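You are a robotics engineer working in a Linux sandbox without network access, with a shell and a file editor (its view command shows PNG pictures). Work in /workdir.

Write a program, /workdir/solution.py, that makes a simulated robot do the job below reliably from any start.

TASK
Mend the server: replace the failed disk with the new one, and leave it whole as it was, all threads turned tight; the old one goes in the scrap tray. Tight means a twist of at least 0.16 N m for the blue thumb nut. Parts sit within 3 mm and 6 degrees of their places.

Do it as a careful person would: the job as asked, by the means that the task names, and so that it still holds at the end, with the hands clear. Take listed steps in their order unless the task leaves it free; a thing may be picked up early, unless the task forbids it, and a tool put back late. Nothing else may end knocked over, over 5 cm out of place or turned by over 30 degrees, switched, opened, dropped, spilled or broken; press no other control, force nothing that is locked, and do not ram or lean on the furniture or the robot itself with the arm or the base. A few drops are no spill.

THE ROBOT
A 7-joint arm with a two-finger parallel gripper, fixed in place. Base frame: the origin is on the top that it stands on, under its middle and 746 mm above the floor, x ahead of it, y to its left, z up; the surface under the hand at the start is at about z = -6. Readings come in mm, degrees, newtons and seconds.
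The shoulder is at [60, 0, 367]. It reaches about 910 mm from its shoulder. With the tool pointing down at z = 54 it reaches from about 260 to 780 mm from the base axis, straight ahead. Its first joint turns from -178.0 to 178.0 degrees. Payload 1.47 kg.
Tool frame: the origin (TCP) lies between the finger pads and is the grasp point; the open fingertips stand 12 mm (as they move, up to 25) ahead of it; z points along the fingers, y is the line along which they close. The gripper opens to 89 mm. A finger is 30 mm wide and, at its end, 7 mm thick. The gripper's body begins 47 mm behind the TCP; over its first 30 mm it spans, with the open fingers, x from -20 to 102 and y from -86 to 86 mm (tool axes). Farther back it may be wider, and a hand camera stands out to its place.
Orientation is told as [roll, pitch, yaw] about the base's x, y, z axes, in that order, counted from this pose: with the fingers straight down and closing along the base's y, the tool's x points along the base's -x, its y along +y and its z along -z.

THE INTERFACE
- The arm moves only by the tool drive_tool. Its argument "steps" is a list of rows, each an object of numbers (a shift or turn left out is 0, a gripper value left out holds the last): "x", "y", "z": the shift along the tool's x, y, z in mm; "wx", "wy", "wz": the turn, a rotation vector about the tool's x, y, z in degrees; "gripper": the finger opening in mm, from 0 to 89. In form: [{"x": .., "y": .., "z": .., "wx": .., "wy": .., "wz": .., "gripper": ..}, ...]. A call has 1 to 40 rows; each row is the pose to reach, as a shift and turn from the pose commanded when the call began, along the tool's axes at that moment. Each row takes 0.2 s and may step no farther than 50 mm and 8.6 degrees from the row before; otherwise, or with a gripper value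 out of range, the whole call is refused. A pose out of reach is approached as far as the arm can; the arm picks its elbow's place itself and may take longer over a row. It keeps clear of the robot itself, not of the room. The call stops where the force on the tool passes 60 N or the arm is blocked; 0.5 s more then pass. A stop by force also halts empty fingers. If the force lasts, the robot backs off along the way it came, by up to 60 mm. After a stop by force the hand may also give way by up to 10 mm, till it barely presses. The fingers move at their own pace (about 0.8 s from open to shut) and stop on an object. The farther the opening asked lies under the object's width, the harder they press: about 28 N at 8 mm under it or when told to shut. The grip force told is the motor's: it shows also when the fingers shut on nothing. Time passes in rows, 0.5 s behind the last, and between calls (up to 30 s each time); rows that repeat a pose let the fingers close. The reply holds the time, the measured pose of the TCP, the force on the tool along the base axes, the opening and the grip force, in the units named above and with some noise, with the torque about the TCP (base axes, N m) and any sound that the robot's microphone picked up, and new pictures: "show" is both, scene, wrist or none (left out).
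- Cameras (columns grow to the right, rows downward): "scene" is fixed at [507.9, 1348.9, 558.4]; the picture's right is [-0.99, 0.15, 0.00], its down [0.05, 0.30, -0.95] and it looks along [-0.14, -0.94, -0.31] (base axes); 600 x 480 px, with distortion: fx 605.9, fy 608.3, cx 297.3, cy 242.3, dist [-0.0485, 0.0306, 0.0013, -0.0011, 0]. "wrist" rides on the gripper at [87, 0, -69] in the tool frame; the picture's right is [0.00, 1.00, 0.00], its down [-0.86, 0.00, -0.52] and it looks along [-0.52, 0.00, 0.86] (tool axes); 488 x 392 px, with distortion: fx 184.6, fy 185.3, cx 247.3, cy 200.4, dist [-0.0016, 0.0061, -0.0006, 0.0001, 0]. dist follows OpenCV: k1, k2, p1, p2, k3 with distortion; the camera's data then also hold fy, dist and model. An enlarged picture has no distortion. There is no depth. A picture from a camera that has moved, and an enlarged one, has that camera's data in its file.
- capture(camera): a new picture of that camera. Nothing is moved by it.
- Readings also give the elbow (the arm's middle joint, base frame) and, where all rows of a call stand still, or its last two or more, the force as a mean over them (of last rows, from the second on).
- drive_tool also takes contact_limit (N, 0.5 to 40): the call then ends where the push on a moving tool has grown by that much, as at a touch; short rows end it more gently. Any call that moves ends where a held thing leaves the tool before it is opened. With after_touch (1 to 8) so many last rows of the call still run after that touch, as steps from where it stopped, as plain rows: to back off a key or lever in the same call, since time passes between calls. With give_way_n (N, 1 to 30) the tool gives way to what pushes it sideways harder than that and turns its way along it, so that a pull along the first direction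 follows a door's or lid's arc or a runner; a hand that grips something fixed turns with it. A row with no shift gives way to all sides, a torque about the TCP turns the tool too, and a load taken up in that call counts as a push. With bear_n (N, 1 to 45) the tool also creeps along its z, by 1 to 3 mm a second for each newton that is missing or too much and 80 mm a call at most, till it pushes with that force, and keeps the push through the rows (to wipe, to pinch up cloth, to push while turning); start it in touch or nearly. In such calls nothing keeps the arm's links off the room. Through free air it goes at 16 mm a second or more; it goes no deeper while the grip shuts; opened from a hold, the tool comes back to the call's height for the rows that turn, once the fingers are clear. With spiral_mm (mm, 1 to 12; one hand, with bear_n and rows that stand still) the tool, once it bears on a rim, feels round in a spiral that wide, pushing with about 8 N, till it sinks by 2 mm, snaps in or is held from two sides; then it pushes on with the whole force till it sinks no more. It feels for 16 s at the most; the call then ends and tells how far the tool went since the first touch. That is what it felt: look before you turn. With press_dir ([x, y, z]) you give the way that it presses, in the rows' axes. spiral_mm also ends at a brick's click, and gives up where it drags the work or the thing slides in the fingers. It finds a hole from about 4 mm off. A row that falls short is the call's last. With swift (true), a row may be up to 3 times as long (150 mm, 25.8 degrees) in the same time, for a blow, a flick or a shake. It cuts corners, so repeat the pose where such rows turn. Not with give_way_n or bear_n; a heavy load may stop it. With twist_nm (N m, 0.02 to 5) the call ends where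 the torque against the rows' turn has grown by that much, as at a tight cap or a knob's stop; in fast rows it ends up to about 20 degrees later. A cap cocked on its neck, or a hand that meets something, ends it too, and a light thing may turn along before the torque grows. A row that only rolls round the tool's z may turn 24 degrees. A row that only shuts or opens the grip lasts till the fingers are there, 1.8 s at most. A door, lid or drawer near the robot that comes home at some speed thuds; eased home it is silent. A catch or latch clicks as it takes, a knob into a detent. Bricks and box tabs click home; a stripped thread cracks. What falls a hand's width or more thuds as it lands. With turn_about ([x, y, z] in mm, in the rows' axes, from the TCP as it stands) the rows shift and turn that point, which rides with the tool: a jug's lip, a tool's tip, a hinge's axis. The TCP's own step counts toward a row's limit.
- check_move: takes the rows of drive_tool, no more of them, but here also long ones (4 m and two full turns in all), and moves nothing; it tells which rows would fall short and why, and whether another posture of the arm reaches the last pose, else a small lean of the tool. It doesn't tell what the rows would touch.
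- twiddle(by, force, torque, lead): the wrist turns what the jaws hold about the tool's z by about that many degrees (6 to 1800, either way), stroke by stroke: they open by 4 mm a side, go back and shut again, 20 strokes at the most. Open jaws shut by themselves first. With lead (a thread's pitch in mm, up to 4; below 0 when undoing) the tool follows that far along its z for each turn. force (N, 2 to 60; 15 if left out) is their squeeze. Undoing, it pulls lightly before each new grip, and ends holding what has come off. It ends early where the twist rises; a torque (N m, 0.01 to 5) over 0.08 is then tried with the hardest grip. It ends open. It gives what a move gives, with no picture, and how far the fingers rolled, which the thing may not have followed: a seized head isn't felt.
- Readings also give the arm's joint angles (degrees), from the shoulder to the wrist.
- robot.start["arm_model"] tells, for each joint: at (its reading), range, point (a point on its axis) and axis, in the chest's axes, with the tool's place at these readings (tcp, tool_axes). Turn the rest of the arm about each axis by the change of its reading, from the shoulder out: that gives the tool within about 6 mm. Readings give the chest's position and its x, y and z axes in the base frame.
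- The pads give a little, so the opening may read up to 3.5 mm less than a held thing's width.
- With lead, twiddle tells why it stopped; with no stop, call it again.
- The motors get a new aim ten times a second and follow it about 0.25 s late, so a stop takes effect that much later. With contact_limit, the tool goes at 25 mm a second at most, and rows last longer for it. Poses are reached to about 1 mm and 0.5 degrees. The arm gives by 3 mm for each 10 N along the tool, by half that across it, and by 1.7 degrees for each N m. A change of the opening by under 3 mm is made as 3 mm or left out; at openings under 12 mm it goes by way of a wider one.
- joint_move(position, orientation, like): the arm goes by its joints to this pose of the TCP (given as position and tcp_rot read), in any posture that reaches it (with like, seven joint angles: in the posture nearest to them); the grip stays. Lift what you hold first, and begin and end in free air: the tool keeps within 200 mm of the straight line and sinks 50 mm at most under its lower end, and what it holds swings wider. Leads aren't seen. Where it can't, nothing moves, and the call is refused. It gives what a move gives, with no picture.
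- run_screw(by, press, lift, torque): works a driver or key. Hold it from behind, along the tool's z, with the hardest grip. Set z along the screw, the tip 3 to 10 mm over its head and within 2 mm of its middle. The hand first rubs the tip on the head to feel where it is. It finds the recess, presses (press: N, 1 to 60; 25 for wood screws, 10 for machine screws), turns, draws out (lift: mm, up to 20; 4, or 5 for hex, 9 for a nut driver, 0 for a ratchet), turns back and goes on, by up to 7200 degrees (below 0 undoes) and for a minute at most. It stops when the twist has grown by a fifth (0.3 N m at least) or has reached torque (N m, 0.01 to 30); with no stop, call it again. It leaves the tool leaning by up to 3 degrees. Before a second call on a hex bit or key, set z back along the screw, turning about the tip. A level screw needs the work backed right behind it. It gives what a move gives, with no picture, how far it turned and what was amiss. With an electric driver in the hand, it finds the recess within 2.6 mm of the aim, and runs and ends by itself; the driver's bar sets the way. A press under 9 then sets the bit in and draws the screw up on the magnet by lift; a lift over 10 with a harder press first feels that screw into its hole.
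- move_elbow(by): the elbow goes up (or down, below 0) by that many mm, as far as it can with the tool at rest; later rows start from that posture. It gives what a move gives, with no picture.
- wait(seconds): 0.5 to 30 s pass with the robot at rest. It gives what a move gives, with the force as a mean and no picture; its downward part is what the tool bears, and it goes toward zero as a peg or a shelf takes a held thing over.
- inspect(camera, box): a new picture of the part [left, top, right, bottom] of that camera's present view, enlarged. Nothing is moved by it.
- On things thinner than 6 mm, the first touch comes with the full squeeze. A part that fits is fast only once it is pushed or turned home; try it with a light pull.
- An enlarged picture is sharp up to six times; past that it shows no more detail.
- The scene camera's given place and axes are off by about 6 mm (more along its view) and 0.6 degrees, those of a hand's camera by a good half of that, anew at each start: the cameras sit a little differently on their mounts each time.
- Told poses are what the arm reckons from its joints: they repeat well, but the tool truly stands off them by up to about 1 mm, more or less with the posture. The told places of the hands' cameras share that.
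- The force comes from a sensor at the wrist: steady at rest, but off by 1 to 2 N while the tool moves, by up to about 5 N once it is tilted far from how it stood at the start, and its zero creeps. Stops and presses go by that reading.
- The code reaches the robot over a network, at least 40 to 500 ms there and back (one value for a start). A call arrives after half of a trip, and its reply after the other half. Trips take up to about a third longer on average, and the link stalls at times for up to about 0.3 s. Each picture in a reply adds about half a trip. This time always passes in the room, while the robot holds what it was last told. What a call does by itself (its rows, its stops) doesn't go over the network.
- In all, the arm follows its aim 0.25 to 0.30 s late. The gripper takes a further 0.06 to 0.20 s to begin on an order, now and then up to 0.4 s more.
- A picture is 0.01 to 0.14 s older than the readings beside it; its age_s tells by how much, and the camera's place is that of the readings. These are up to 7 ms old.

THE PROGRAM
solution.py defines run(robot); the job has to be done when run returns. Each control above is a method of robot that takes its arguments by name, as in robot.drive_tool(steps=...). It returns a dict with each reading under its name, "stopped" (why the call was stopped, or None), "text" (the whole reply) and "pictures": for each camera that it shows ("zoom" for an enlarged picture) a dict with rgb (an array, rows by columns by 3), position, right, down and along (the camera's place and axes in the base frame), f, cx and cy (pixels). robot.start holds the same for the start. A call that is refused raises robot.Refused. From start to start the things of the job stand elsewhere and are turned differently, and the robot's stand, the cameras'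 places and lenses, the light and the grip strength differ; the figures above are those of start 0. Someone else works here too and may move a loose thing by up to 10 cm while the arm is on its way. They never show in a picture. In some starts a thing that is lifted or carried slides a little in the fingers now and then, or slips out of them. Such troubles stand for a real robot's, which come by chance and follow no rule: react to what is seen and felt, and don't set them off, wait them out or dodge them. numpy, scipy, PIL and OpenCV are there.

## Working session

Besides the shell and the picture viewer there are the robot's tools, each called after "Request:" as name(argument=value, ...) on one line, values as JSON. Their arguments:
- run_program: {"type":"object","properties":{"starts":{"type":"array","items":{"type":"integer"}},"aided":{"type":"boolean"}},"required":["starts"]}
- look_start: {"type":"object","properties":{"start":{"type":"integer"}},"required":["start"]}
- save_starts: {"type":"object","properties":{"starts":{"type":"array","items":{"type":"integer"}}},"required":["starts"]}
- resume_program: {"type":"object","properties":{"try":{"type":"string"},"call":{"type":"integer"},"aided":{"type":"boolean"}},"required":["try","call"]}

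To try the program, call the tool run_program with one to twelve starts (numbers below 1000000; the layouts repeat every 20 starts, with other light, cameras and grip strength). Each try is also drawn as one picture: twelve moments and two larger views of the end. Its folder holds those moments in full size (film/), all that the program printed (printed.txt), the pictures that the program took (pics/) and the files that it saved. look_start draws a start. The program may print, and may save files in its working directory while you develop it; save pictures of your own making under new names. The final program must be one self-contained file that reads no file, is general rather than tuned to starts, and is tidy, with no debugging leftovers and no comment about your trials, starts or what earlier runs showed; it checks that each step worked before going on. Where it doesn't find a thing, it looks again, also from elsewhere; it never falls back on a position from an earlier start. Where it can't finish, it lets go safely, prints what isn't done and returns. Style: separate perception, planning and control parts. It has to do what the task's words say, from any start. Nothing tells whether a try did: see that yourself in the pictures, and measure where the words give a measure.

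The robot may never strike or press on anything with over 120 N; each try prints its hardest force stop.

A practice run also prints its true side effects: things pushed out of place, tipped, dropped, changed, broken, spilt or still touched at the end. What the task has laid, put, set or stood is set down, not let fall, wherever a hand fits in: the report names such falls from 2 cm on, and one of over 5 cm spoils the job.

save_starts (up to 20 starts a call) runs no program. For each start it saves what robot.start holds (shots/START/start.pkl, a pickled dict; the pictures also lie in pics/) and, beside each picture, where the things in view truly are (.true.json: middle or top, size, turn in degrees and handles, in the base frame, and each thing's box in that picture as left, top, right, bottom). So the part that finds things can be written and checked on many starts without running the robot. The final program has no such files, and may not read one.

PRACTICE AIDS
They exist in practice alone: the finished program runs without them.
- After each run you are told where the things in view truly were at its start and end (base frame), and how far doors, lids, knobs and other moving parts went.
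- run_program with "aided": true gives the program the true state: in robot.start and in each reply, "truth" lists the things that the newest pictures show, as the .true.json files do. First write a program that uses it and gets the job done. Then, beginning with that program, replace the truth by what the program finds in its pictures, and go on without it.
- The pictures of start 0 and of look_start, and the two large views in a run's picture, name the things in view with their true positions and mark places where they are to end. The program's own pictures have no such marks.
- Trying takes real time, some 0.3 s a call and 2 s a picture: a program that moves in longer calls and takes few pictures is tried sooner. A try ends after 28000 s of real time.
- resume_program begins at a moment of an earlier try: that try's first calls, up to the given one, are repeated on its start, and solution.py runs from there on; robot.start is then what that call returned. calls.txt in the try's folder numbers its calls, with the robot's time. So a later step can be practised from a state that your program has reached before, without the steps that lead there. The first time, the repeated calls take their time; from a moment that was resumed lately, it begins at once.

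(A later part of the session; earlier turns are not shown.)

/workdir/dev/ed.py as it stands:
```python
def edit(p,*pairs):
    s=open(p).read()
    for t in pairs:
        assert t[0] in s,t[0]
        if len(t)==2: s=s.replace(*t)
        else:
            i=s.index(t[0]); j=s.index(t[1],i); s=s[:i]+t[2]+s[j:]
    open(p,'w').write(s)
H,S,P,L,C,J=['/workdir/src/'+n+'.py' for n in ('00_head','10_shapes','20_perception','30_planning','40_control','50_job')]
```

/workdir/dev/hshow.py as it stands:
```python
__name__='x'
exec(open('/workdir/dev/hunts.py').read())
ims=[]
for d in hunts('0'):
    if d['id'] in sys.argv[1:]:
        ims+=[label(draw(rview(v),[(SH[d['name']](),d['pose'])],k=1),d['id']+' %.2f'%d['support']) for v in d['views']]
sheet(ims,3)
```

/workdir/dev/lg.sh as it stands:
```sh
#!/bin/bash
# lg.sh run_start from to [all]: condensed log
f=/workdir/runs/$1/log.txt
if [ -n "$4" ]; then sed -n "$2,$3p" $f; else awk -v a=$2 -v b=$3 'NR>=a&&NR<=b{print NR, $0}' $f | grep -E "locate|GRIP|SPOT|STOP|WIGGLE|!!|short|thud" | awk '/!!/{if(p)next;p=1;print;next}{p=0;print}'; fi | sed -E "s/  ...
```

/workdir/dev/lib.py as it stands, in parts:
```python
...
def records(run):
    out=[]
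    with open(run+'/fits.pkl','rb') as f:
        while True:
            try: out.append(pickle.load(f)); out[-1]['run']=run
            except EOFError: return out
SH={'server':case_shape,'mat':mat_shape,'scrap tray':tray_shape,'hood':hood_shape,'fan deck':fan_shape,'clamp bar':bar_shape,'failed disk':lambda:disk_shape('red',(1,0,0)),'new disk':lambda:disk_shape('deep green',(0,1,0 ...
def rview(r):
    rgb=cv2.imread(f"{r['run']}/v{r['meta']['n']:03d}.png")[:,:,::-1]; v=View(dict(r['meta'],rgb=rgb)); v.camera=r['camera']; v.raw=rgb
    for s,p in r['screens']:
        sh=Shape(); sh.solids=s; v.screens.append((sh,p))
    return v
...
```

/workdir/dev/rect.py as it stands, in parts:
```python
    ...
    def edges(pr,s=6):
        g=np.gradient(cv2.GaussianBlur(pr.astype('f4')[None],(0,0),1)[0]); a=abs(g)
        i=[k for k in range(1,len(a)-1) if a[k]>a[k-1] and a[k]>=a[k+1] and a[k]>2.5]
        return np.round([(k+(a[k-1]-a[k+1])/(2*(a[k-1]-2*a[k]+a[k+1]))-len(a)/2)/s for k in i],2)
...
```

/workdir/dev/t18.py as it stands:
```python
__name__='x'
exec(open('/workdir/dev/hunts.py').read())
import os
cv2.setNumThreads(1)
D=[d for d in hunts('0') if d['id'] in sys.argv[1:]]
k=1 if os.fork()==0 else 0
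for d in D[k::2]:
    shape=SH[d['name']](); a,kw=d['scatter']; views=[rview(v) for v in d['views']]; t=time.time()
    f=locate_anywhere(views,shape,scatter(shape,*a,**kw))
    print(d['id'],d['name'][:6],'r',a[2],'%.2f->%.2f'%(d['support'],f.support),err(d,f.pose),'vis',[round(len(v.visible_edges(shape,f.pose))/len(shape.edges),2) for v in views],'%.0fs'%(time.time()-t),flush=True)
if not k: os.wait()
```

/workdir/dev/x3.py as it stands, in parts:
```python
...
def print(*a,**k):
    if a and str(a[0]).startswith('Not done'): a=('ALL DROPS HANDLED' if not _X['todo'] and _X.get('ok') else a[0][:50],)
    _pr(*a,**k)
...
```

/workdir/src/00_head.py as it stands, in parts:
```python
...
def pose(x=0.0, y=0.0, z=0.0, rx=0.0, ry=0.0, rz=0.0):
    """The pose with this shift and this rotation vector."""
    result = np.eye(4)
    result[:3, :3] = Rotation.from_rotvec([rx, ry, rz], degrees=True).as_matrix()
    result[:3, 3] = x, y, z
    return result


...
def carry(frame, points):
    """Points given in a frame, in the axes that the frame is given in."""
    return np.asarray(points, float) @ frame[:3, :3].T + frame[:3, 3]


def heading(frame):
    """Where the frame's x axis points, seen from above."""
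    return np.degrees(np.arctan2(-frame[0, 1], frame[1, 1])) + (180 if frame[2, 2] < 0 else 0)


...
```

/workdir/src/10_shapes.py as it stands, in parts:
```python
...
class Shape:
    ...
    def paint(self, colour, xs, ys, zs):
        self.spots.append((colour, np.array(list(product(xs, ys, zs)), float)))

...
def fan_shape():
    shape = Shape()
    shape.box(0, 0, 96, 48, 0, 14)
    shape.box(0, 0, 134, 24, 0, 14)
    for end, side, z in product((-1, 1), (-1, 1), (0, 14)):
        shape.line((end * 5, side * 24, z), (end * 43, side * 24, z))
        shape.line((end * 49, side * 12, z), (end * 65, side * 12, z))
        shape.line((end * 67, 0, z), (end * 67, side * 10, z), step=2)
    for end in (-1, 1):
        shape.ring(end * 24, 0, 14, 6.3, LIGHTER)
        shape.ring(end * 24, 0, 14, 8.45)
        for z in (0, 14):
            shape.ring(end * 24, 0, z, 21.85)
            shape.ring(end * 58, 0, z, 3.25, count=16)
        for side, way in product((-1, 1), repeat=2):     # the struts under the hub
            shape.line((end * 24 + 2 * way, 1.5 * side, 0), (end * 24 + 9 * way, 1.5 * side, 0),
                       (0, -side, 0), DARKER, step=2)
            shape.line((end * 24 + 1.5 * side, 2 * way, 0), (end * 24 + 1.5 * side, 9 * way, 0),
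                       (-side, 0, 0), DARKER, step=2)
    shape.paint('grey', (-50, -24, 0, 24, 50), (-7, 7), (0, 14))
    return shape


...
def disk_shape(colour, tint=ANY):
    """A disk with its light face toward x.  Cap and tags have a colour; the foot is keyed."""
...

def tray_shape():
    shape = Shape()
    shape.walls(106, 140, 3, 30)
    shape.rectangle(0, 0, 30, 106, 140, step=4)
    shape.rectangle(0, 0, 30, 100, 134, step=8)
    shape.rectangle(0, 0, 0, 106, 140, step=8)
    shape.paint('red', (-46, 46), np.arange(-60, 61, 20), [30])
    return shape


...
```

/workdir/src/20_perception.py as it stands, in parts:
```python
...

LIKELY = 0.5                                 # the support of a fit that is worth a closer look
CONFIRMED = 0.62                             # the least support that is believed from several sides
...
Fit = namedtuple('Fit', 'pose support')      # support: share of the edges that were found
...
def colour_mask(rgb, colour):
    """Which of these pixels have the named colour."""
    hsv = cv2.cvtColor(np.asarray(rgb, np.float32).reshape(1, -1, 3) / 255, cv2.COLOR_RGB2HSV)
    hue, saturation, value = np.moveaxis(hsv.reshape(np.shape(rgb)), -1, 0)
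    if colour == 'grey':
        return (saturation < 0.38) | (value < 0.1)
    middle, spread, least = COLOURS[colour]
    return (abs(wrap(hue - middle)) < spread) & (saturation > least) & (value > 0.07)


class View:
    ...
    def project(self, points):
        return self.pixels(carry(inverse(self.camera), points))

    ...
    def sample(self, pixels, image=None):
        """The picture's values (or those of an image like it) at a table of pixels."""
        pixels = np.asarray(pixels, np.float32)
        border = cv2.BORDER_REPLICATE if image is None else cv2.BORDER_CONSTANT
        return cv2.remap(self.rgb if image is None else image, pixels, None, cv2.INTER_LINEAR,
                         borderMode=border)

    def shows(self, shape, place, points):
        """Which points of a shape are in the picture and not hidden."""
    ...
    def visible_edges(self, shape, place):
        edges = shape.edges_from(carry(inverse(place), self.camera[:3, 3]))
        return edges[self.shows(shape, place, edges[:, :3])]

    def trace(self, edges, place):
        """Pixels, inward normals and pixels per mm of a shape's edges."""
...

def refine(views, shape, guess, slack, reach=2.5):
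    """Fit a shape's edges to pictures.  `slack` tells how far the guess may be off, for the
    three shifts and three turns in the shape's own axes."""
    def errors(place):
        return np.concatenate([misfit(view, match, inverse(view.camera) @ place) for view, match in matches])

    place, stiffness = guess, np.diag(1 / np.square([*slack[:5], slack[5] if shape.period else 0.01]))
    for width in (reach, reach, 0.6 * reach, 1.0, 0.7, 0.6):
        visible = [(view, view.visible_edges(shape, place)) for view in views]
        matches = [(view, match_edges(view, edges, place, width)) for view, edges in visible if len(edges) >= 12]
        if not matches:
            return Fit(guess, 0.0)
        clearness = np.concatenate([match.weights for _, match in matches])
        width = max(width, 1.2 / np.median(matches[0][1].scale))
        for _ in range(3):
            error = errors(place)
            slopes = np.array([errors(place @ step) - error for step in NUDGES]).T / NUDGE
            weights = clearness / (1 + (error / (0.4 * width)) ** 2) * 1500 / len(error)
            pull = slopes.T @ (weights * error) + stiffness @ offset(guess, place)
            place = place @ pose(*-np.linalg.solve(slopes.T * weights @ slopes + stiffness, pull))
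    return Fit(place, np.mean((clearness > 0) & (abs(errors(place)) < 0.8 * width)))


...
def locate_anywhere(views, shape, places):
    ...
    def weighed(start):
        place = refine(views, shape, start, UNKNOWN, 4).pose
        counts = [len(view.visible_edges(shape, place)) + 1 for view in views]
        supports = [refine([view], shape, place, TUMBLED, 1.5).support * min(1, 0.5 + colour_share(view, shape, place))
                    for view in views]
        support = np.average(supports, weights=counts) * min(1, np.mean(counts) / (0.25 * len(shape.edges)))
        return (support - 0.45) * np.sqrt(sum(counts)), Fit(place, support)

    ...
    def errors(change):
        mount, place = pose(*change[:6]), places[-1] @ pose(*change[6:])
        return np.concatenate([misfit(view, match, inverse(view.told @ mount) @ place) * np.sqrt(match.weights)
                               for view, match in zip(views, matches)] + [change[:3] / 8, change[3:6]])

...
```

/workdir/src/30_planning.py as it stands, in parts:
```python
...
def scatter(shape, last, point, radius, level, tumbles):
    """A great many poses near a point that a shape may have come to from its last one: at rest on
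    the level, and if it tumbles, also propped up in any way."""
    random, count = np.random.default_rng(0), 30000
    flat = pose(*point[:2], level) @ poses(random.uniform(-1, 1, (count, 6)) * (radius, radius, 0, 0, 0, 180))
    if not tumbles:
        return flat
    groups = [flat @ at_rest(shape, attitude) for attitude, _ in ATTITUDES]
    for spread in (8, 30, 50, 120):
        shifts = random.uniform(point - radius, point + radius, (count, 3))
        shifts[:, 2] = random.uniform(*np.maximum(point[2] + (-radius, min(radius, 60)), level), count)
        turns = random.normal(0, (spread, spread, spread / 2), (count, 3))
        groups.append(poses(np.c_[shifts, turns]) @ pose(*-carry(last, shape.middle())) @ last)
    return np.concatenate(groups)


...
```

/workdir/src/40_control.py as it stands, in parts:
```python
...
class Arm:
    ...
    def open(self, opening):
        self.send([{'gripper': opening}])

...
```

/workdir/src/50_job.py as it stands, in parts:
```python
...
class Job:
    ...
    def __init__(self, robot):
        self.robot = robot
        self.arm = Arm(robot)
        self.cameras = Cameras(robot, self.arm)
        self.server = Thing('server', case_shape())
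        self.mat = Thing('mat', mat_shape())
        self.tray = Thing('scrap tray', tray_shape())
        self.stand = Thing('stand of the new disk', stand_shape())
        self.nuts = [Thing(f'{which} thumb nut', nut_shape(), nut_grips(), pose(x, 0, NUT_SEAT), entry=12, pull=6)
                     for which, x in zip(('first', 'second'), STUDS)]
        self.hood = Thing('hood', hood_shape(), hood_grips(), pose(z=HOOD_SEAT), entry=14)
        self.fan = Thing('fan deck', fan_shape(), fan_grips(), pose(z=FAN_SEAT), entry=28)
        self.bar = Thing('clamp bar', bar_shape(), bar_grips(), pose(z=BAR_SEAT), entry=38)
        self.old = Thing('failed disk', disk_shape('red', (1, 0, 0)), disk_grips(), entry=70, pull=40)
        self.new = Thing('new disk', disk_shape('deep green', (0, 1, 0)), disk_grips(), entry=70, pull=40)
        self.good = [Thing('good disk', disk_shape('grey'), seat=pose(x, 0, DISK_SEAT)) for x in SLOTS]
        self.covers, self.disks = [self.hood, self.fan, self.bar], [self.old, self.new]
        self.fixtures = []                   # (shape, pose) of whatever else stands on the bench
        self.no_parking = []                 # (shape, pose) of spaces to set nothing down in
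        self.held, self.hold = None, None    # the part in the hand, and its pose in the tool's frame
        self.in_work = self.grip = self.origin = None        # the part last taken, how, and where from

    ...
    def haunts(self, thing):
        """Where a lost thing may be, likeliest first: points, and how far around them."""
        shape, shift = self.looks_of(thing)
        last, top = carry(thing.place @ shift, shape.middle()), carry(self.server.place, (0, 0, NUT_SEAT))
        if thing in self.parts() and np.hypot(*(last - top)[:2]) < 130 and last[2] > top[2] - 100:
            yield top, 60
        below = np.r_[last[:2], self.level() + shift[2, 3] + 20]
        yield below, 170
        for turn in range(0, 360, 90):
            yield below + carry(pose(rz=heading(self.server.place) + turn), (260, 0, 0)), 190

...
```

View /workdir/pics/a.png

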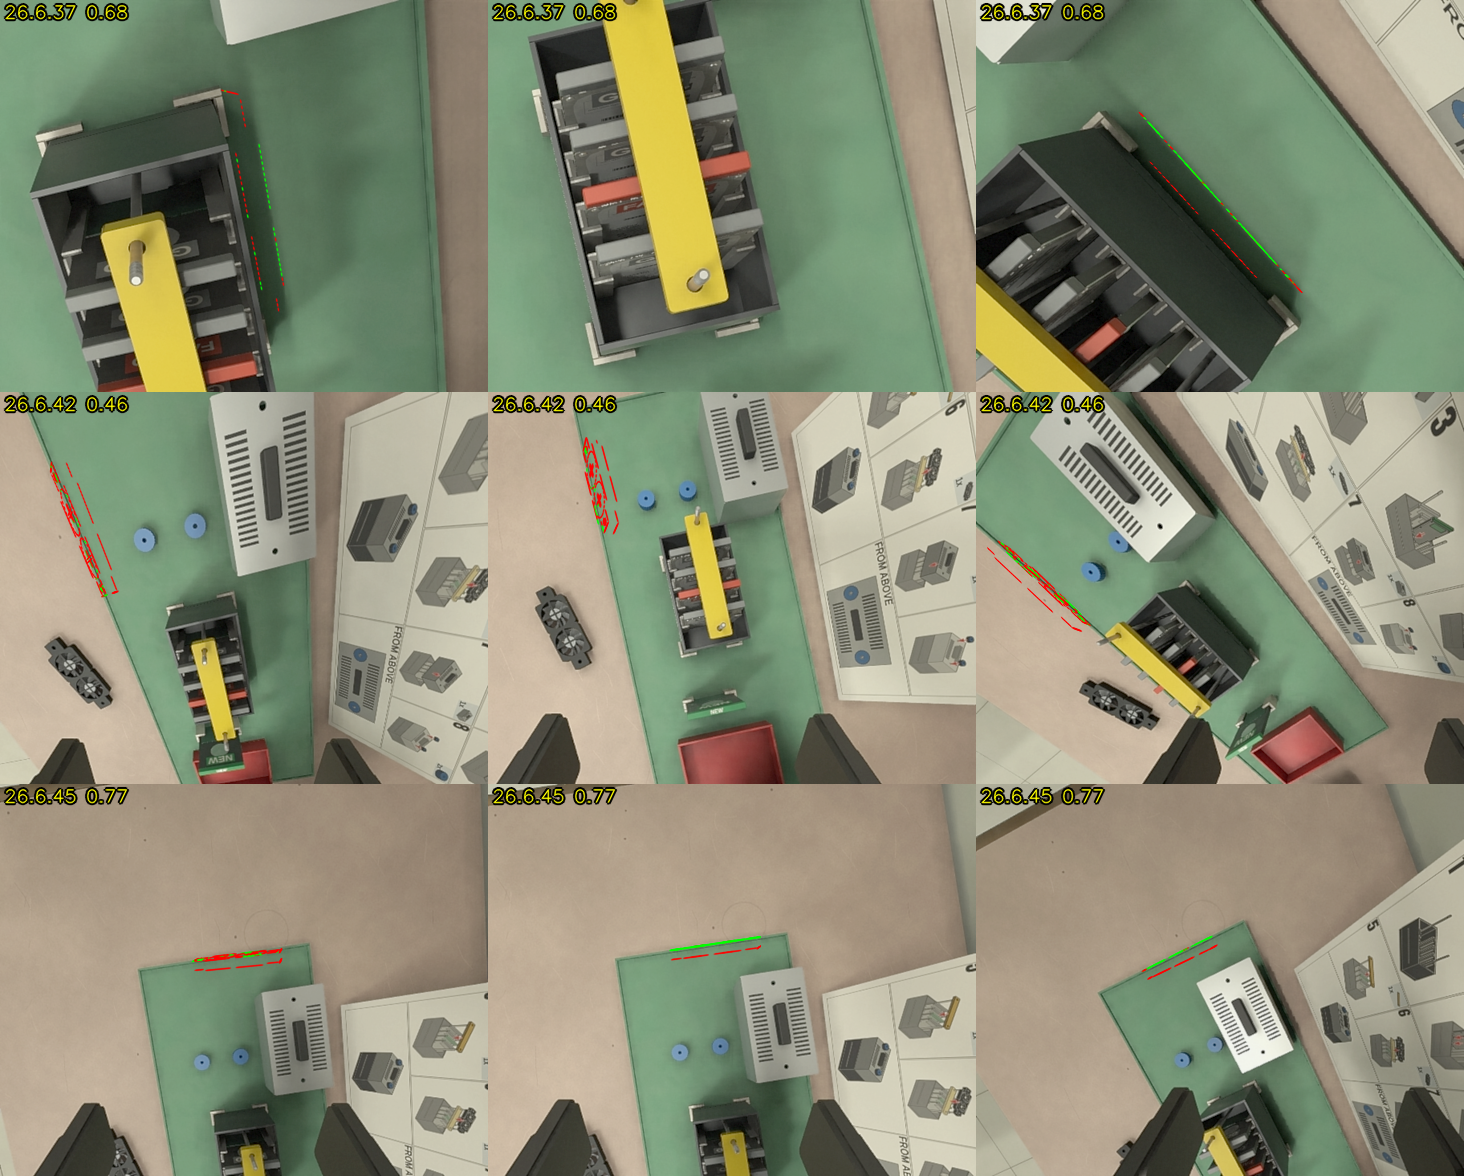

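```bash
cd /workdir && cat > /tmp/d.py <<'EOF'
exec(open('/workdir/dev/lib.py').read())
o=[]
for run in sorted(glob.glob('/workdir/runs/02[1-6]*')):
    if not glob.glob(run+'/fits.pkl'): continue
    vals=[]
    for r in records(run):
        if r['name']=='fan deck' and r['support']>0.85:
            v=rview(r); sh=fan_shape(); pts=sh.spots[0][1]; pts=pts[v.shows(sh,r['pose'],pts)]; pts=pts[abs(abs(pts[:,0])-24)>1]
            vals.append(np.median(v.sample(v.project(carry(r['pose'],pts))[None])[0].max(1))/255)
    if vals: o.append(round(float(max(vals)),2))
print(sorted(o))
EOF
python3 /tmp/d.py; cat dev/t12.py
```

```text
[0.09, 0.12, 0.12, 0.13, 0.13, 0.13, 0.14, 0.14, 0.14, 0.14, 0.14, 0.15, 0.15, 0.15, 0.15, 0.15, 0.16, 0.16, 0.16, 0.16, 0.16, 0.17, 0.17, 0.17, 0.17, 0.17, 0.17, 0.18, 0.18, 0.18, 0.18, 0.19, 0.19, 0.19, 0.19, 0.2, 0.2, 0.2, 0.2, 0.2, 0.2, 0.21, 0.21, 0.21, 0.21, 0.24]
# refit recorded fits with the current shapes: support and pose change
exec(open('/workdir/dev/lib.py').read())
import collections
res=collections.defaultdict(list)
for run in glob.glob('runs/022*'):
    for r in records(run):
        if r['name'] in sys.argv[1:] and r['support']>.68 and r['fn'] in('locate_among','locate_held'):
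            v=rview(r); f=refine([v],SH[r['name']](),r['pose'],GRIPPED if r['fn']=='locate_held' else RESTING)
            res[r['name'],r['fn']].append([r['support'],f.support,*abs(offset(r['pose'],f.pose))])
for k,a in res.items():
    a=np.array(a); print(k,len(a),'old',np.percentile(a[:,0],(0,10,50)),'new',np.percentile(a[:,1],(0,10,50)),'move',a[:,2:].max(0))
```

```bash
cd /workdir && python3 - <<'EOF'
exec(open('/workdir/dev/ed.py').read())
edit(P,("""    if colour == 'grey':
        return (saturation < 0.38) | (value < 0.1)
""","""    if colour in ('grey', 'black'):
        return ((saturation < 0.38) | (value < 0.1)) & ((value < 0.33) | (colour == 'grey'))
"""),
('''    """Which of these pixels have the named colour."""
''','''    """Which of these pixels have the named colour."""
    if colour.startswith('not '):
        return ~colour_mask(rgb, colour[4:])
'''),
("    return Fit(place, np.mean((clearness > 0) & (abs(errors(place)) < 0.8 * width)))\n",
"""    found = (clearness > 0) & (abs(errors(place)) < 0.8 * width)
    return Fit(place, np.average(found, weights=np.concatenate([worth(m.pixels, m.scale) for _, m in matches])))
"""),
("def refine(","""def worth(pixels, scale):
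    \"\"\"How much each edge point counts: those that crowd on one spot of a picture share it.\"\"\"
    cells = pixels // (3 * np.median(scale)) @ (1, 1e4)
    _, which, crowd = np.unique(cells, return_inverse=True, return_counts=True)
    return 1 / crowd[which]


def refine("""),
("        counts = [len(view.visible_edges(shape, place)) + 1 for view in views]\n",
"""        traces = [view.trace(np.vstack([shape.edges[0], view.visible_edges(shape, place)]), place) for view in views]
        counts = [worth(pixels, scale).sum() for pixels, _, scale in traces]
"""),("(0.25 * len(shape.edges))","(0.18 * len(shape.edges))"))
edit(S,("shape.paint('grey', (-50, -24, 0, 24, 50), (-7, 7), (0, 14))","shape.paint('black', (-64, -50, 0, 50, 64), (-7, 7), (0, 14))\n    shape.paint('black', (-36, -12, 12, 36), (-24, 24), [7])"),
("def tray_shape","""def failed_disk_shape():
    shape = disk_shape('red', (1, 0, 0))
    shape.paint('not red', (-3.5, 3.5), (-24, -8, 8, 24), (15, 40, 65))
    return shape


def tray_shape"""))
edit(J,("disk_shape('red', (1, 0, 0))","failed_disk_shape()"))
edit('/workdir/dev/lib.py',("lambda:disk_shape('red',(1,0,0))","failed_disk_shape"))
edit('/workdir/dev/t12.py',("'runs/022*'","'runs/02[256]*'"),("r['name'] in sys.argv[1:] and r['support']>.68 and r['fn'] in('locate_among','locate_held')","r['support']>.6"),(",'move',a[:,2:].max(0)",""))
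EOF
python3 dev/t12.py; OMP_NUM_THREADS=1 python3 dev/t18.py 25.0.66 26.6.34 26.6.37 26.6.42 26.6.45 26.6.51 26.6.147 26.7.79 26.7.76 26.5.101 26.3.101 26.5.53 26.9.37 26.5.50
```

```text
('hood', 'locate_hood') 115 old [0.84 0.88 0.9 ] new [0.84 0.88 0.92]
('mat', 'locate') 23 old [0.92 0.93 1.  ] new [0.92 0.93 1.  ]
('scrap tray', 'locate') 23 old [0.61 0.66 0.69] new [0.61 0.65 0.69]
('new disk', 'locate') 23 old [0.73 0.81 0.84] new [0.75 0.81 0.84]
('hood', 'locate_among') 336 old [0.93 0.98 1.  ] new [0.91 0.98 0.99]
('first thumb nut', 'locate_among') 183 old [0.92 0.98 0.99] new [0.92 0.97 1.  ]
('first thumb nut', 'locate_held') 72 old [0.94 0.97 1.  ] new [0.94 0.96 1.  ]
('second thumb nut', 'locate_among') 240 old [0.93 0.98 1.  ] new [0.91 0.97 0.99]
('second thumb nut', 'locate_held') 68 old [0.95 0.97 1.  ] new [0.95 0.97 1.  ]
('hood', 'locate_held') 78 old [0.92 0.98 1.  ] new [0.95 0.98 0.99]
('server', 'locate_among') 222 old [0.77 0.85 0.89] new [0.81 0.86 0.91]
('fan deck', 'locate_among') 215 old [0.61 0.94 0.97] new [0.45 0.94 0.97]
('fan deck', 'locate_held') 88 old [0.87 0.94 0.96] new [0.92 0.93 0.95]
('clamp bar', 'locate_among') 200 old [0.74 0.89 0.94] new [0.75 0.92 0.97]
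('clamp bar', 'locate_held') 93 old [0.73 0.96 0.99] new [0.74 0.98 1.  ]
('scrap tray', 'locate_among') 63 old [0.9  0.94 0.99] new [0.91 0.94 0.99]
('failed disk', 'locate_among') 111 old [0.83 0.9  0.94] new [0.8  0.9  0.94]
('failed disk', 'locate_held') 46 old [0.81 0.88 0.92] new [0.77 0.86 0.91]
('new disk', 'locate_among') 89 old [0.86 0.89 0.91] new [0.8  0.82 0.89]
('new disk', 'locate_held') 41 old [0.82 0.87 0.92] new [0.82 0.85 0.91]
('stud', 'locate') 27 old [0.82 0.88 0.94] new [0.73 0.81 0.93]
26.3.101 new di r 20 0.73->0.72 ok vis [0.6, 0.6, 0.62] 18s
25.0.66 failed r 170 0.42->0.87 ok vis [0.63, 0.04, 0.61] 20s
26.5.53 clamp  r 20 0.71->0.70 ok vis [0.76, 0.76, 0.72] 18s
26.5.50 clamp  r 170 0.81->0.79 BAD[-1.  2. -1.]-16 vis [0.76, 0.69, 0.76] 21s
26.6.34 fan de r 60 0.81->0.28 BAD[  27. -269.   -6.]-73 vis [0.13, 0.01, 0.65] 19s
26.5.101 new di r 20 0.73->0.73 ok vis [0.58, 0.66, 0.66] 18s
26.6.42 fan de r 170 0.46->0.32 BAD[  12. -263.  -21.]-112 vis [0.08, 0.0, 0.51] 19s
26.6.37 fan de r 20 0.68->0.28 ? vis [0.13, 0.0, 0.61] 18s
26.6.51 fan de r 190 0.76->0.89 ok vis [0.54, 0.54, 0.52] 19s
26.6.45 fan de r 190 0.77->0.36 BAD[  84. -231.   40.]-81 vis [0.6, 0.55, 0.53] 19s
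26.7.76 new di r 170 0.51->0.51 ok vis [0.5, 0.63, 0.6] 18s
26.6.147 fan de r 60 0.90->0.28 BAD[   9. -136.  -22.]107 vis [0.03, 0.0, 0.46] 18s
26.9.37 fan de r 20 0.87->0.89 ok vis [0.64, 0.62, 0.62] 16s
26.7.79 new di r 20 0.64->0.70 ok vis [0.6, 0.53, 0.6] 15s
```

```bash
cd /workdir && python3 - <<'EOF'
exec(open('/workdir/dev/ed.py').read())
edit(P,("LIKELY = 0.5 ","LIKELY = 0.45"))
edit(J,("yield below, 170","yield below, 220"),("for turn in range(0, 360, 90):\n            yield below + carry(pose(rz=heading(self.server.place) + turn), (260, 0, 0)), 190","for turn in range(0, 360, 90):\n            yield below + carry(pose(rz=heading(self.server.place) + turn), (300, 0, 0)), 220"))
edit(L,("random, count = np.random.default_rng(0), 30000","random, count = np.random.default_rng(0), 10000 + 150 * radius"))
EOF
dev/build.sh dev dev/x3.py
```

```text
2066 solution.py
```

Request:
run_program(starts=[11,12,13,14,15,16,17,18,19,20], aided=true)

```text
start 11: the program ran to its end; ended at 436 s after 182 calls; force stops 0; side effects: none; picture: runs/027_start11/film.png
truly, at the start (base frame, mm): silver hood middle [416.0, -225.0, 123.0], turned -176.0 degrees; new disk middle [265.0, -216.0, 52.0], turned -176.0 degrees; blue thumb nut middle [474.0, -221.0, 154.0], turned -176.0 degrees; blue thumb nut middle [358.0, -230.0, 154.0], turned -176.0 degrees; scrap tray top [161.0, -234.0, 2.0], turned -176.0 degrees; server case middle [416.0, -225.0, 78.0], turned -176.0 degrees
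truly, at the end (base frame, mm): yellow clamp bar middle [415.0, -225.0, 125.0], turned -176.0 degrees; twin fan deck middle [415.0, -225.0, 137.0], turned -176.0 degrees; silver hood middle [525.0, -395.0, 32.0], turned -172.0 degrees; good disk middle [452.0, -222.0, 66.0], turned -176.0 degrees; good disk middle [428.0, -224.0, 66.0], turned -176.0 degrees; new disk middle [265.0, -216.0, 52.0], turned -176.0 degrees; good disk middle [380.0, -228.0, 66.0], turned -176.0 degrees; blue thumb nut middle [580.0, -165.0, 5.0], turned -75.0 degrees; blue thumb nut middle [583.0, -229.0, 5.0], turned 12.0 degrees; failed disk middle [404.0, -226.0, 66.0], turned -176.0 degrees; scrap tray top [161.0, -234.0, 2.0], turned -176.0 degrees; server leaflet middle [464.0, -535.0, 125.0], turned -171.0 degrees; server case middle [416.0, -225.0, 78.0], turned -176.0 degrees; small green work tray middle [417.0, -235.0, 9.0], turned -176.0 degrees
Trouble: FORCED hood.
Trouble: there is no way to grip the hood.
Trouble: there is no way to grip the hood.
Trouble: there is no way to grip the hood.
Not done: take off the hood; take off the fan deck
t 435.6

start 12: the program ran to its end; ended at 917 s after 457 calls; force stops 0; side effects: none; picture: runs/027_start12/film.png
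truly, at the start (base frame, mm): silver hood middle [513.0, -74.0, 124.0], turned -172.0 degrees; new disk middle [361.0, -75.0, 54.0], turned -172.0 degrees; blue thumb nut middle [570.0, -65.0, 155.0], turned -50.0 degrees; blue thumb nut middle [455.0, -82.0, 156.0], turned 96.0 degrees; scrap tray top [259.0, -100.0, 4.0], turned -172.0 degrees
truly, at the end (base frame, mm): yellow clamp bar middle [391.0, -201.0, 5.0], turned -172.0 degrees; twin fan deck middle [489.0, 117.0, 1.0], turned -172.0 degrees; silver hood middle [707.0, -141.0, 40.0], turned -172.0 degrees; good disk middle [548.0, -69.0, 68.0], turned -172.0 degrees; good disk middle [524.0, -72.0, 68.0], turned -172.0 degrees; new disk middle [336.0, 168.0, -3.0], turned -158.0 degrees; good disk middle [477.0, -79.0, 68.0], turned -172.0 degrees; blue thumb nut middle [671.0, -1.0, 7.0], turned 86.0 degrees; blue thumb nut middle [679.0, -65.0, 7.0], turned 157.0 degrees; failed disk middle [260.0, -107.0, 7.0], turned -76.0 degrees; scrap tray top [259.0, -100.0, 4.0], turned -172.0 degrees; scrap tray middle [259.0, -100.0, 15.0], turned -172.0 degrees; server case middle [512.0, -74.0, 80.0], turned -172.0 degrees; small green work tray middle [514.0, -84.0, 11.0], turned -172.0 degrees
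Trouble: stopped in row 17: the held thing left the tool.
Trouble: FORCED clamp bar.
Trouble: FORCED failed disk.
Trouble: FORCED new disk.
Trouble: the arm fell short of its aim.
Trouble: the arm fell short of its aim.
Trouble: the arm fell short of its aim.
Trouble: the arm fell short of its aim.
Trouble: the arm fell short of its aim.
Trouble: the arm fell short of its aim.
Not done: fit the new disk; put back the clamp bar
t 917.4

start 13: the program ran to its end; ended at 648 s after 286 calls; force stops 0; side effects: nas failed was dropped, not set down; picture: runs/027_start13/film.png
truly, at the start (base frame, mm): silver hood middle [357.0, 388.0, 130.0], turned 11.0 degrees; new disk middle [508.0, 397.0, 59.0], turned 11.0 degrees; blue thumb nut middle [300.0, 377.0, 162.0], turned 94.0 degrees; blue thumb nut middle [414.0, 399.0, 162.0], turned 152.0 degrees; scrap tray top [609.0, 427.0, 9.0], turned 11.0 degrees
truly, at the end (base frame, mm): yellow clamp bar middle [492.0, 528.0, 10.0], turned 11.0 degrees; twin fan deck middle [398.0, 201.0, 6.0], turned 11.0 degrees; silver hood middle [144.0, 352.0, 46.0], turned 11.0 degrees; good disk middle [321.0, 380.0, 73.0], turned 11.0 degrees; good disk middle [345.0, 385.0, 73.0], turned 11.0 degrees; new disk middle [509.0, 397.0, 59.0], turned 11.0 degrees; good disk middle [392.0, 394.0, 73.0], turned 11.0 degrees; blue thumb nut middle [197.0, 452.0, 12.0], turned 123.0 degrees; blue thumb nut middle [144.0, 434.0, 12.0], turned 120.0 degrees; failed disk middle [227.0, 533.0, 9.0], turned 101.0 degrees; scrap tray top [609.0, 427.0, 9.0], turned 11.0 degrees; server case middle [357.0, 387.0, 86.0], turned 11.0 degrees; server leaflet middle [412.0, 702.0, 132.0], turned 9.0 degrees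; small green work tray middle [355.0, 398.0, 16.0], turned 11.0 degrees
Trouble: FORCED failed disk.
Trouble: there is no way to grip the failed disk.
Trouble: there is no way to grip the failed disk.
Trouble: there is no way to grip the failed disk.
Not done: scrap the failed disk; fit the new disk;
t 648.1

start 14: the program ran to its end; ended at 463 s after 238 calls; force stops 0; side effects: nas bar is still touched; picture: runs/027_start14/film.png
truly, at the start (base frame, mm): silver hood middle [304.0, 370.0, 125.0], turned 40.0 degrees; new disk middle [431.0, 452.0, 55.0], turned 40.0 degrees; blue thumb nut middle [259.0, 333.0, 157.0], turned 74.0 degrees; blue thumb nut middle [348.0, 408.0, 158.0], turned 31.0 degrees; scrap tray top [505.0, 527.0, 5.0], turned 40.0 degrees
truly, at the end (base frame, mm): yellow clamp bar middle [321.0, 66.0, 289.0], turned 43.0 degrees; twin fan deck middle [556.0, 331.0, 2.0], turned 40.0 degrees; silver hood middle [427.0, 222.0, 35.0], turned 40.0 degrees; good disk middle [277.0, 347.0, 69.0], turned 40.0 degrees; good disk middle [295.0, 362.0, 69.0], turned 40.0 degrees; new disk middle [431.0, 452.0, 55.0], turned 40.0 degrees; good disk middle [332.0, 393.0, 69.0], turned 40.0 degrees; blue thumb nut middle [131.0, 349.0, 8.0], turned 101.0 degrees; blue thumb nut middle [89.0, 312.0, 8.0], turned 173.0 degrees; failed disk middle [313.0, 378.0, 69.0], turned 40.0 degrees; scrap tray top [505.0, 527.0, 5.0], turned 40.0 degrees; server case middle [304.0, 370.0, 81.0], turned 40.0 degrees; small green work tray middle [297.0, 378.0, 12.0], turned 40.0 degrees
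Trouble: FORCED clamp bar.
Trouble: the arm fell short of its aim.
Trouble: the arm fell short of its aim.
Trouble: the arm fell short of its aim.
Trouble: the arm fell short of its aim.
Not done: take off the clamp bar; find the failed 
t 462.9

start 15: the program ran to its end; ended at 691 s after 288 calls; force stops 1, the hardest at 276 N; side effects: none; picture: runs/027_start15/film.png
truly, at the start (base frame, mm): silver hood middle [520.0, -34.0, 127.0], turned -168.0 degrees; new disk middle [370.0, -47.0, 56.0], turned -168.0 degrees; blue thumb nut middle [577.0, -21.0, 158.0], turned -168.0 degrees; blue thumb nut middle [464.0, -46.0, 158.0], turned -62.0 degrees; scrap tray top [269.0, -79.0, 6.0], turned -168.0 degrees; server leaflet middle [550.0, -342.0, 129.0], turned -163.0 degrees; scrap tray middle [269.0, -79.0, 17.0], turned -168.0 degrees
truly, at the end (base frame, mm): yellow clamp bar middle [445.0, -120.0, 7.0], turned -169.0 degrees; twin fan deck middle [483.0, 152.0, 3.0], turned -168.0 degrees; silver hood middle [710.0, -92.0, 43.0], turned -168.0 degrees; good disk middle [555.0, -27.0, 70.0], turned -168.0 degrees; good disk middle [532.0, -32.0, 70.0], turned -168.0 degrees; new disk middle [370.0, -47.0, 56.0], turned -168.0 degrees; good disk middle [485.0, -42.0, 70.0], turned -168.0 degrees; blue thumb nut middle [673.0, 47.0, 9.0], turned -36.0 degrees; blue thumb nut middle [686.0, -16.0, 9.0], turned 122.0 degrees; failed disk middle [508.0, -37.0, 70.0], turned -168.0 degrees; scrap tray top [269.0, -79.0, 6.0], turned -168.0 degrees; server case middle [520.0, -34.0, 83.0], turned -168.0 degrees; small green work tray middle [522.0, -44.0, 13.0], turned -168.0 degrees; server leaflet middle [550.0, -342.0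, 129.0], turned -163.0 degrees; scrap tray middle [269.0, -79.0, 17.0], turned -168.0 degrees
Trouble: FORCED clamp bar.
Trouble: stopped in row 6: the force on the tool passed its limit at 276 N (the readings are from after the stop).
Trouble: the clamp bar is not to be seen.
Trouble: there is no way to grip the clamp bar.
Trouble: there is no way to grip the clamp bar.
Not done: take off the clamp bar; find the failed 
t 691.1

start 16: the program ran to its end; ended at 1620 s after 683 calls; force stops 0; side effects: none; picture: runs/027_start16/film.png
truly, at the start (base frame, mm): silver hood middle [480.0, -152.0, 127.0], turned 178.0 degrees; new disk middle [331.0, -126.0, 56.0], turned 178.0 degrees; blue thumb nut middle [538.0, -155.0, 158.0], turned 178.0 degrees; blue thumb nut middle [422.0, -150.0, 158.0], turned 178.0 degrees; scrap tray top [225.0, -131.0, 6.0], turned 178.0 degrees; server case middle [480.0, -152.0, 83.0], turned 178.0 degrees; small green work tray middle [479.0, -162.0, 13.0], turned 178.0 degrees; scrap tray middle [225.0, -131.0, 17.0], turned 178.0 degrees
truly, at the end (base frame, mm): twin fan deck middle [480.0, -152.0, 141.0], turned -2.0 degrees; silver hood middle [480.0, -153.0, 127.0], turned 177.0 degrees; blue thumb nut middle [642.0, -239.0, 9.0], turned 111.0 degrees; blue thumb nut middle [645.0, -174.0, 9.0], turned 145.0 degrees; failed disk middle [224.0, -136.0, 10.0], turned -154.0 degrees; scrap tray top [225.0, -131.0, 6.0], turned 177.0 degrees; server case middle [480.0, -152.0, 83.0], turned 178.0 degrees; small green work tray middle [479.0, -163.0, 13.0], turned 178.0 degrees; server leaflet middle [515.0, -461.0, 129.0], turned -179.0 degrees; scrap tray middle [225.0, -131.0, 17.0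], turned 177.0 degrees
Trouble: FORCED fan deck.
Trouble: FORCED new disk.
Trouble: FORCED fan deck.
Trouble: FORCED hood.
ALL DROPS HANDLED
t 1619.5

start 17: the program ran to its end; ended at 1259 s after 604 calls; force stops 0; side effects: nas failed was dropped, not set down; nas fans was dropped, not set down; nas hood was dropped, not set down; picture: runs/027_start17/film.png
truly, at the start (base frame, mm): silver hood middle [420.0, -272.0, 127.0], turned 179.0 degrees; new disk middle [271.0, -250.0, 57.0], turned 179.0 degrees; blue thumb nut middle [478.0, -272.0, 159.0], turned 179.0 degrees; blue thumb nut middle [362.0, -271.0, 159.0], turned 179.0 degrees; scrap tray top [165.0, -259.0, 7.0], turned 179.0 degrees; scrap tray middle [165.0, -259.0, 18.0], turned 179.0 degrees; server case middle [420.0, -272.0, 83.0], turned 179.0 degrees; server leaflet middle [432.0, -585.0, 130.0], turned 176.0 degrees; small green work tray middle [420.0, -282.0, 14.0], turned 179.0 degrees
truly, at the end (base frame, mm): yellow clamp bar middle [420.0, -271.0, 130.0], turned 179.0 degrees; twin fan deck middle [420.0, -272.0, 142.0], turned -1.0 degrees; silver hood middle [601.0, -367.0, 43.0], turned 180.0 degrees; good disk middle [456.0, -272.0, 71.0], turned 179.0 degrees; good disk middle [432.0, -272.0, 71.0], turned 179.0 degrees; new disk middle [408.0, -271.0, 71.0], turned 179.0 degrees; good disk middle [384.0, -271.0, 71.0], turned 179.0 degrees; blue thumb nut middle [585.0, -225.0, 10.0], turned 138.0 degrees; blue thumb nut middle [586.0, -289.0, 10.0], turned 5.0 degrees; failed disk middle [164.0, -265.0, 11.0], turned 84.0 degrees; scrap tray top [165.0, -258.0, 7.0], turned 179.0 degrees; server case middle [420.0, -271.0, 83.0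], turned 179.0 degrees; small green work tray middle [420.0, -282.0, 14.0], turned 179.0 degrees; server leaflet middle [432.0, -585.0, 130.0], turned 176.0 degrees; scrap tray middle [165.0, -258.0, 18.0], turned 179.0 degrees
Trouble: FORCED hood.
Trouble: FORCED fan deck.
Trouble: FORCED failed disk.
Trouble: FORCED fan deck.
ALL DROPS HANDLED
t 1258.9

start 18: the program ran to its end; ended at 697 s after 313 calls; force stops 0; side effects: none; picture: runs/027_start18/film.png
truly, at the start (base frame, mm): silver hood middle [230.0, -405.0, 129.0], turned 135.0 degrees; new disk middle [139.0, -284.0, 58.0], turned 135.0 degrees; blue thumb nut middle [271.0, -446.0, 161.0], turned -167.0 degrees; blue thumb nut middle [190.0, -363.0, 161.0], turned -111.0 degrees; scrap tray top [59.0, -216.0, 8.0], turned 135.0 degrees; server case middle [230.0, -405.0, 84.0], turned 135.0 degrees; small green work tray middle [223.0, -412.0, 15.0], turned 135.0 degrees; server leaflet middle [21.0, -616.0, 131.0], turned 141.0 degrees; scrap tray middle [59.0, -216.0, 19.0], turned 135.0 degrees
truly, at the end (base frame, mm): yellow clamp bar middle [54.0, -384.0, 14.0], turned 135.0 degrees; twin fan deck middle [365.0, -270.0, 5.0], turned 135.0 degrees; silver hood middle [291.0, -601.0, 44.0], turned 135.0 degrees; good disk middle [256.0, -430.0, 72.0], turned 135.0 degrees; good disk middle [239.0, -413.0, 72.0], turned 135.0 degrees; new disk middle [139.0, -284.0, 58.0], turned 135.0 degrees; good disk middle [205.0, -378.0, 72.0], turned 135.0 degrees; blue thumb nut middle [382.0, -487.0, 11.0], turned -67.0 degrees; blue thumb nut middle [336.0, -533.0, 11.0], turned 28.0 degrees; failed disk middle [0.0, -337.0, 15.0], turned -45.0 degrees;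 scrap tray top [58.0, -216.0, 8.0], turned 135.0 degrees; scrap tray middle [58.0, -216.0, 19.0], turned 135.0 degrees; server leaflet middle [21.0, -616.0, 131.0], turned 141.0 degrees; server case middle [230.0, -404.0, 84.0], turned 135.0 degrees; small green work tray middle [223.0, -412.0, 15.0], turned 135.0 degrees
Trouble: FORCED hood.
Trouble: FORCED fan deck.
Trouble: FORCED failed disk.
Trouble: the arm fell short of its aim.
Trouble: the arm fell short of its aim.
Trouble: the arm fell short of its aim.
Not done: scrap the failed disk; fit the new disk;
t 696.5

start 19: the program ran to its end; ended at 470 s after 233 calls; force stops 0; side effects: none; picture: runs/027_start19/film.png
truly, at the start (base frame, mm): silver hood middle [431.0, 185.0, 126.0], turned -122.0 degrees; new disk middle [335.0, 68.0, 56.0], turned -122.0 degrees; blue thumb nut middle [461.0, 235.0, 158.0], turned -122.0 degrees; blue thumb nut middle [400.0, 136.0, 158.0], turned -122.0 degrees; scrap tray top [288.0, -26.0, 6.0], turned -122.0 degrees; server case middle [431.0, 185.0, 82.0], turned -122.0 degrees; small green work tray middle [439.0, 180.0, 13.0], turned -122.0 degrees
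truly, at the end (base frame, mm): yellow clamp bar middle [508.0, 152.0, 7.0], turned -120.0 degrees; twin fan deck middle [269.0, 286.0, 3.0], turned -122.0 degrees; silver hood middle [608.0, 290.0, 42.0], turned -121.0 degrees; good disk middle [450.0, 216.0, 70.0], turned -122.0 degrees; good disk middle [438.0, 196.0, 70.0], turned -122.0 degrees; new disk middle [334.0, 68.0, 56.0], turned -122.0 degrees; good disk middle [412.0, 155.0, 70.0], turned -122.0 degrees; blue thumb nut middle [477.0, 352.0, 9.0], turned 13.0 degrees; blue thumb nut middle [532.0, 318.0, 9.0], turned 101.0 degrees; failed disk middle [425.0, 175.0, 70.0], turned -122.0 degrees; server case middle [431.0, 186.0, 82.0], turned -122.0 degrees; small green work tray middle [439.0, 180.0, 13.0], turned -122.0 degrees; server leaflet middle [748.0, 102.0, 129.0], turned -118.0 degrees; scrap tray middle [287.0, -26.0, 17.0], turned -122.0 degrees
Trouble: FORCED clamp bar.
Trouble: there is no way to grip the clamp bar.
Trouble: there is no way to grip the clamp bar.
Trouble: there is no way to grip the clamp bar.
Not done: take off the clamp bar; find the failed 
t 469.6

start 20: the program ran to its end; ended at 1015 s after 395 calls; force stops 0; side effects: none; picture: runs/027_start20/film.png
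truly, at the start (base frame, mm): silver hood middle [388.0, 300.0, 124.0], turned -126.0 degrees; new disk middle [284.0, 191.0, 54.0], turned -126.0 degrees; blue thumb nut middle [423.0, 347.0, 157.0], turned 155.0 degrees; blue thumb nut middle [354.0, 253.0, 156.0], turned -91.0 degrees; scrap tray top [230.0, 100.0, 4.0], turned -126.0 degrees; server case middle [388.0, 300.0, 80.0], turned -126.0 degrees; small green work tray middle [397.0, 294.0, 11.0], turned -126.0 degrees
truly, at the end (base frame, mm): yellow clamp bar middle [398.0, 123.0, 5.0], turned -126.0 degrees; twin fan deck middle [235.0, 410.0, 1.0], turned -126.0 degrees; silver hood middle [442.0, 486.0, 40.0], turned -126.0 degrees; good disk middle [410.0, 329.0, 68.0], turned -126.0 degrees; good disk middle [396.0, 310.0, 68.0], turned -126.0 degrees; new disk middle [284.0, 190.0, 54.0], turned -126.0 degrees; good disk middle [367.0, 271.0, 68.0], turned -126.0 degrees; blue thumb nut middle [550.0, 387.0, 7.0], turned 65.0 degrees; failed disk middle [236.0, 95.0, 7.0], turned -56.0 degrees; scrap tray top [230.0, 100.0, 4.0], turned -126.0 degrees; scrap tray middle [230.0, 100.0, 15.0], turned -126.0 degrees
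Trouble: FORCED clamp bar.
Trouble: FORCED new disk.
Trouble: the arm fell short of its aim.
Trouble: the new disk is not to be seen.
Trouble: the arm fell short of its aim.
Trouble: the arm fell short of its aim.
Trouble: the arm fell short of its aim.
Trouble: the arm fell short of its aim.
Trouble: the new disk is not to be seen.
Trouble: the arm fell short of its aim.
Trouble: the arm fell short of its aim.
Trouble: the arm fell short of its aim.
Trouble: the arm fell short of its aim.
Trouble: the new disk is not to be seen.
Trouble: the arm fell short of its aim.
Not done: fit the new disk; put back the clamp bar
t 1014.9
```

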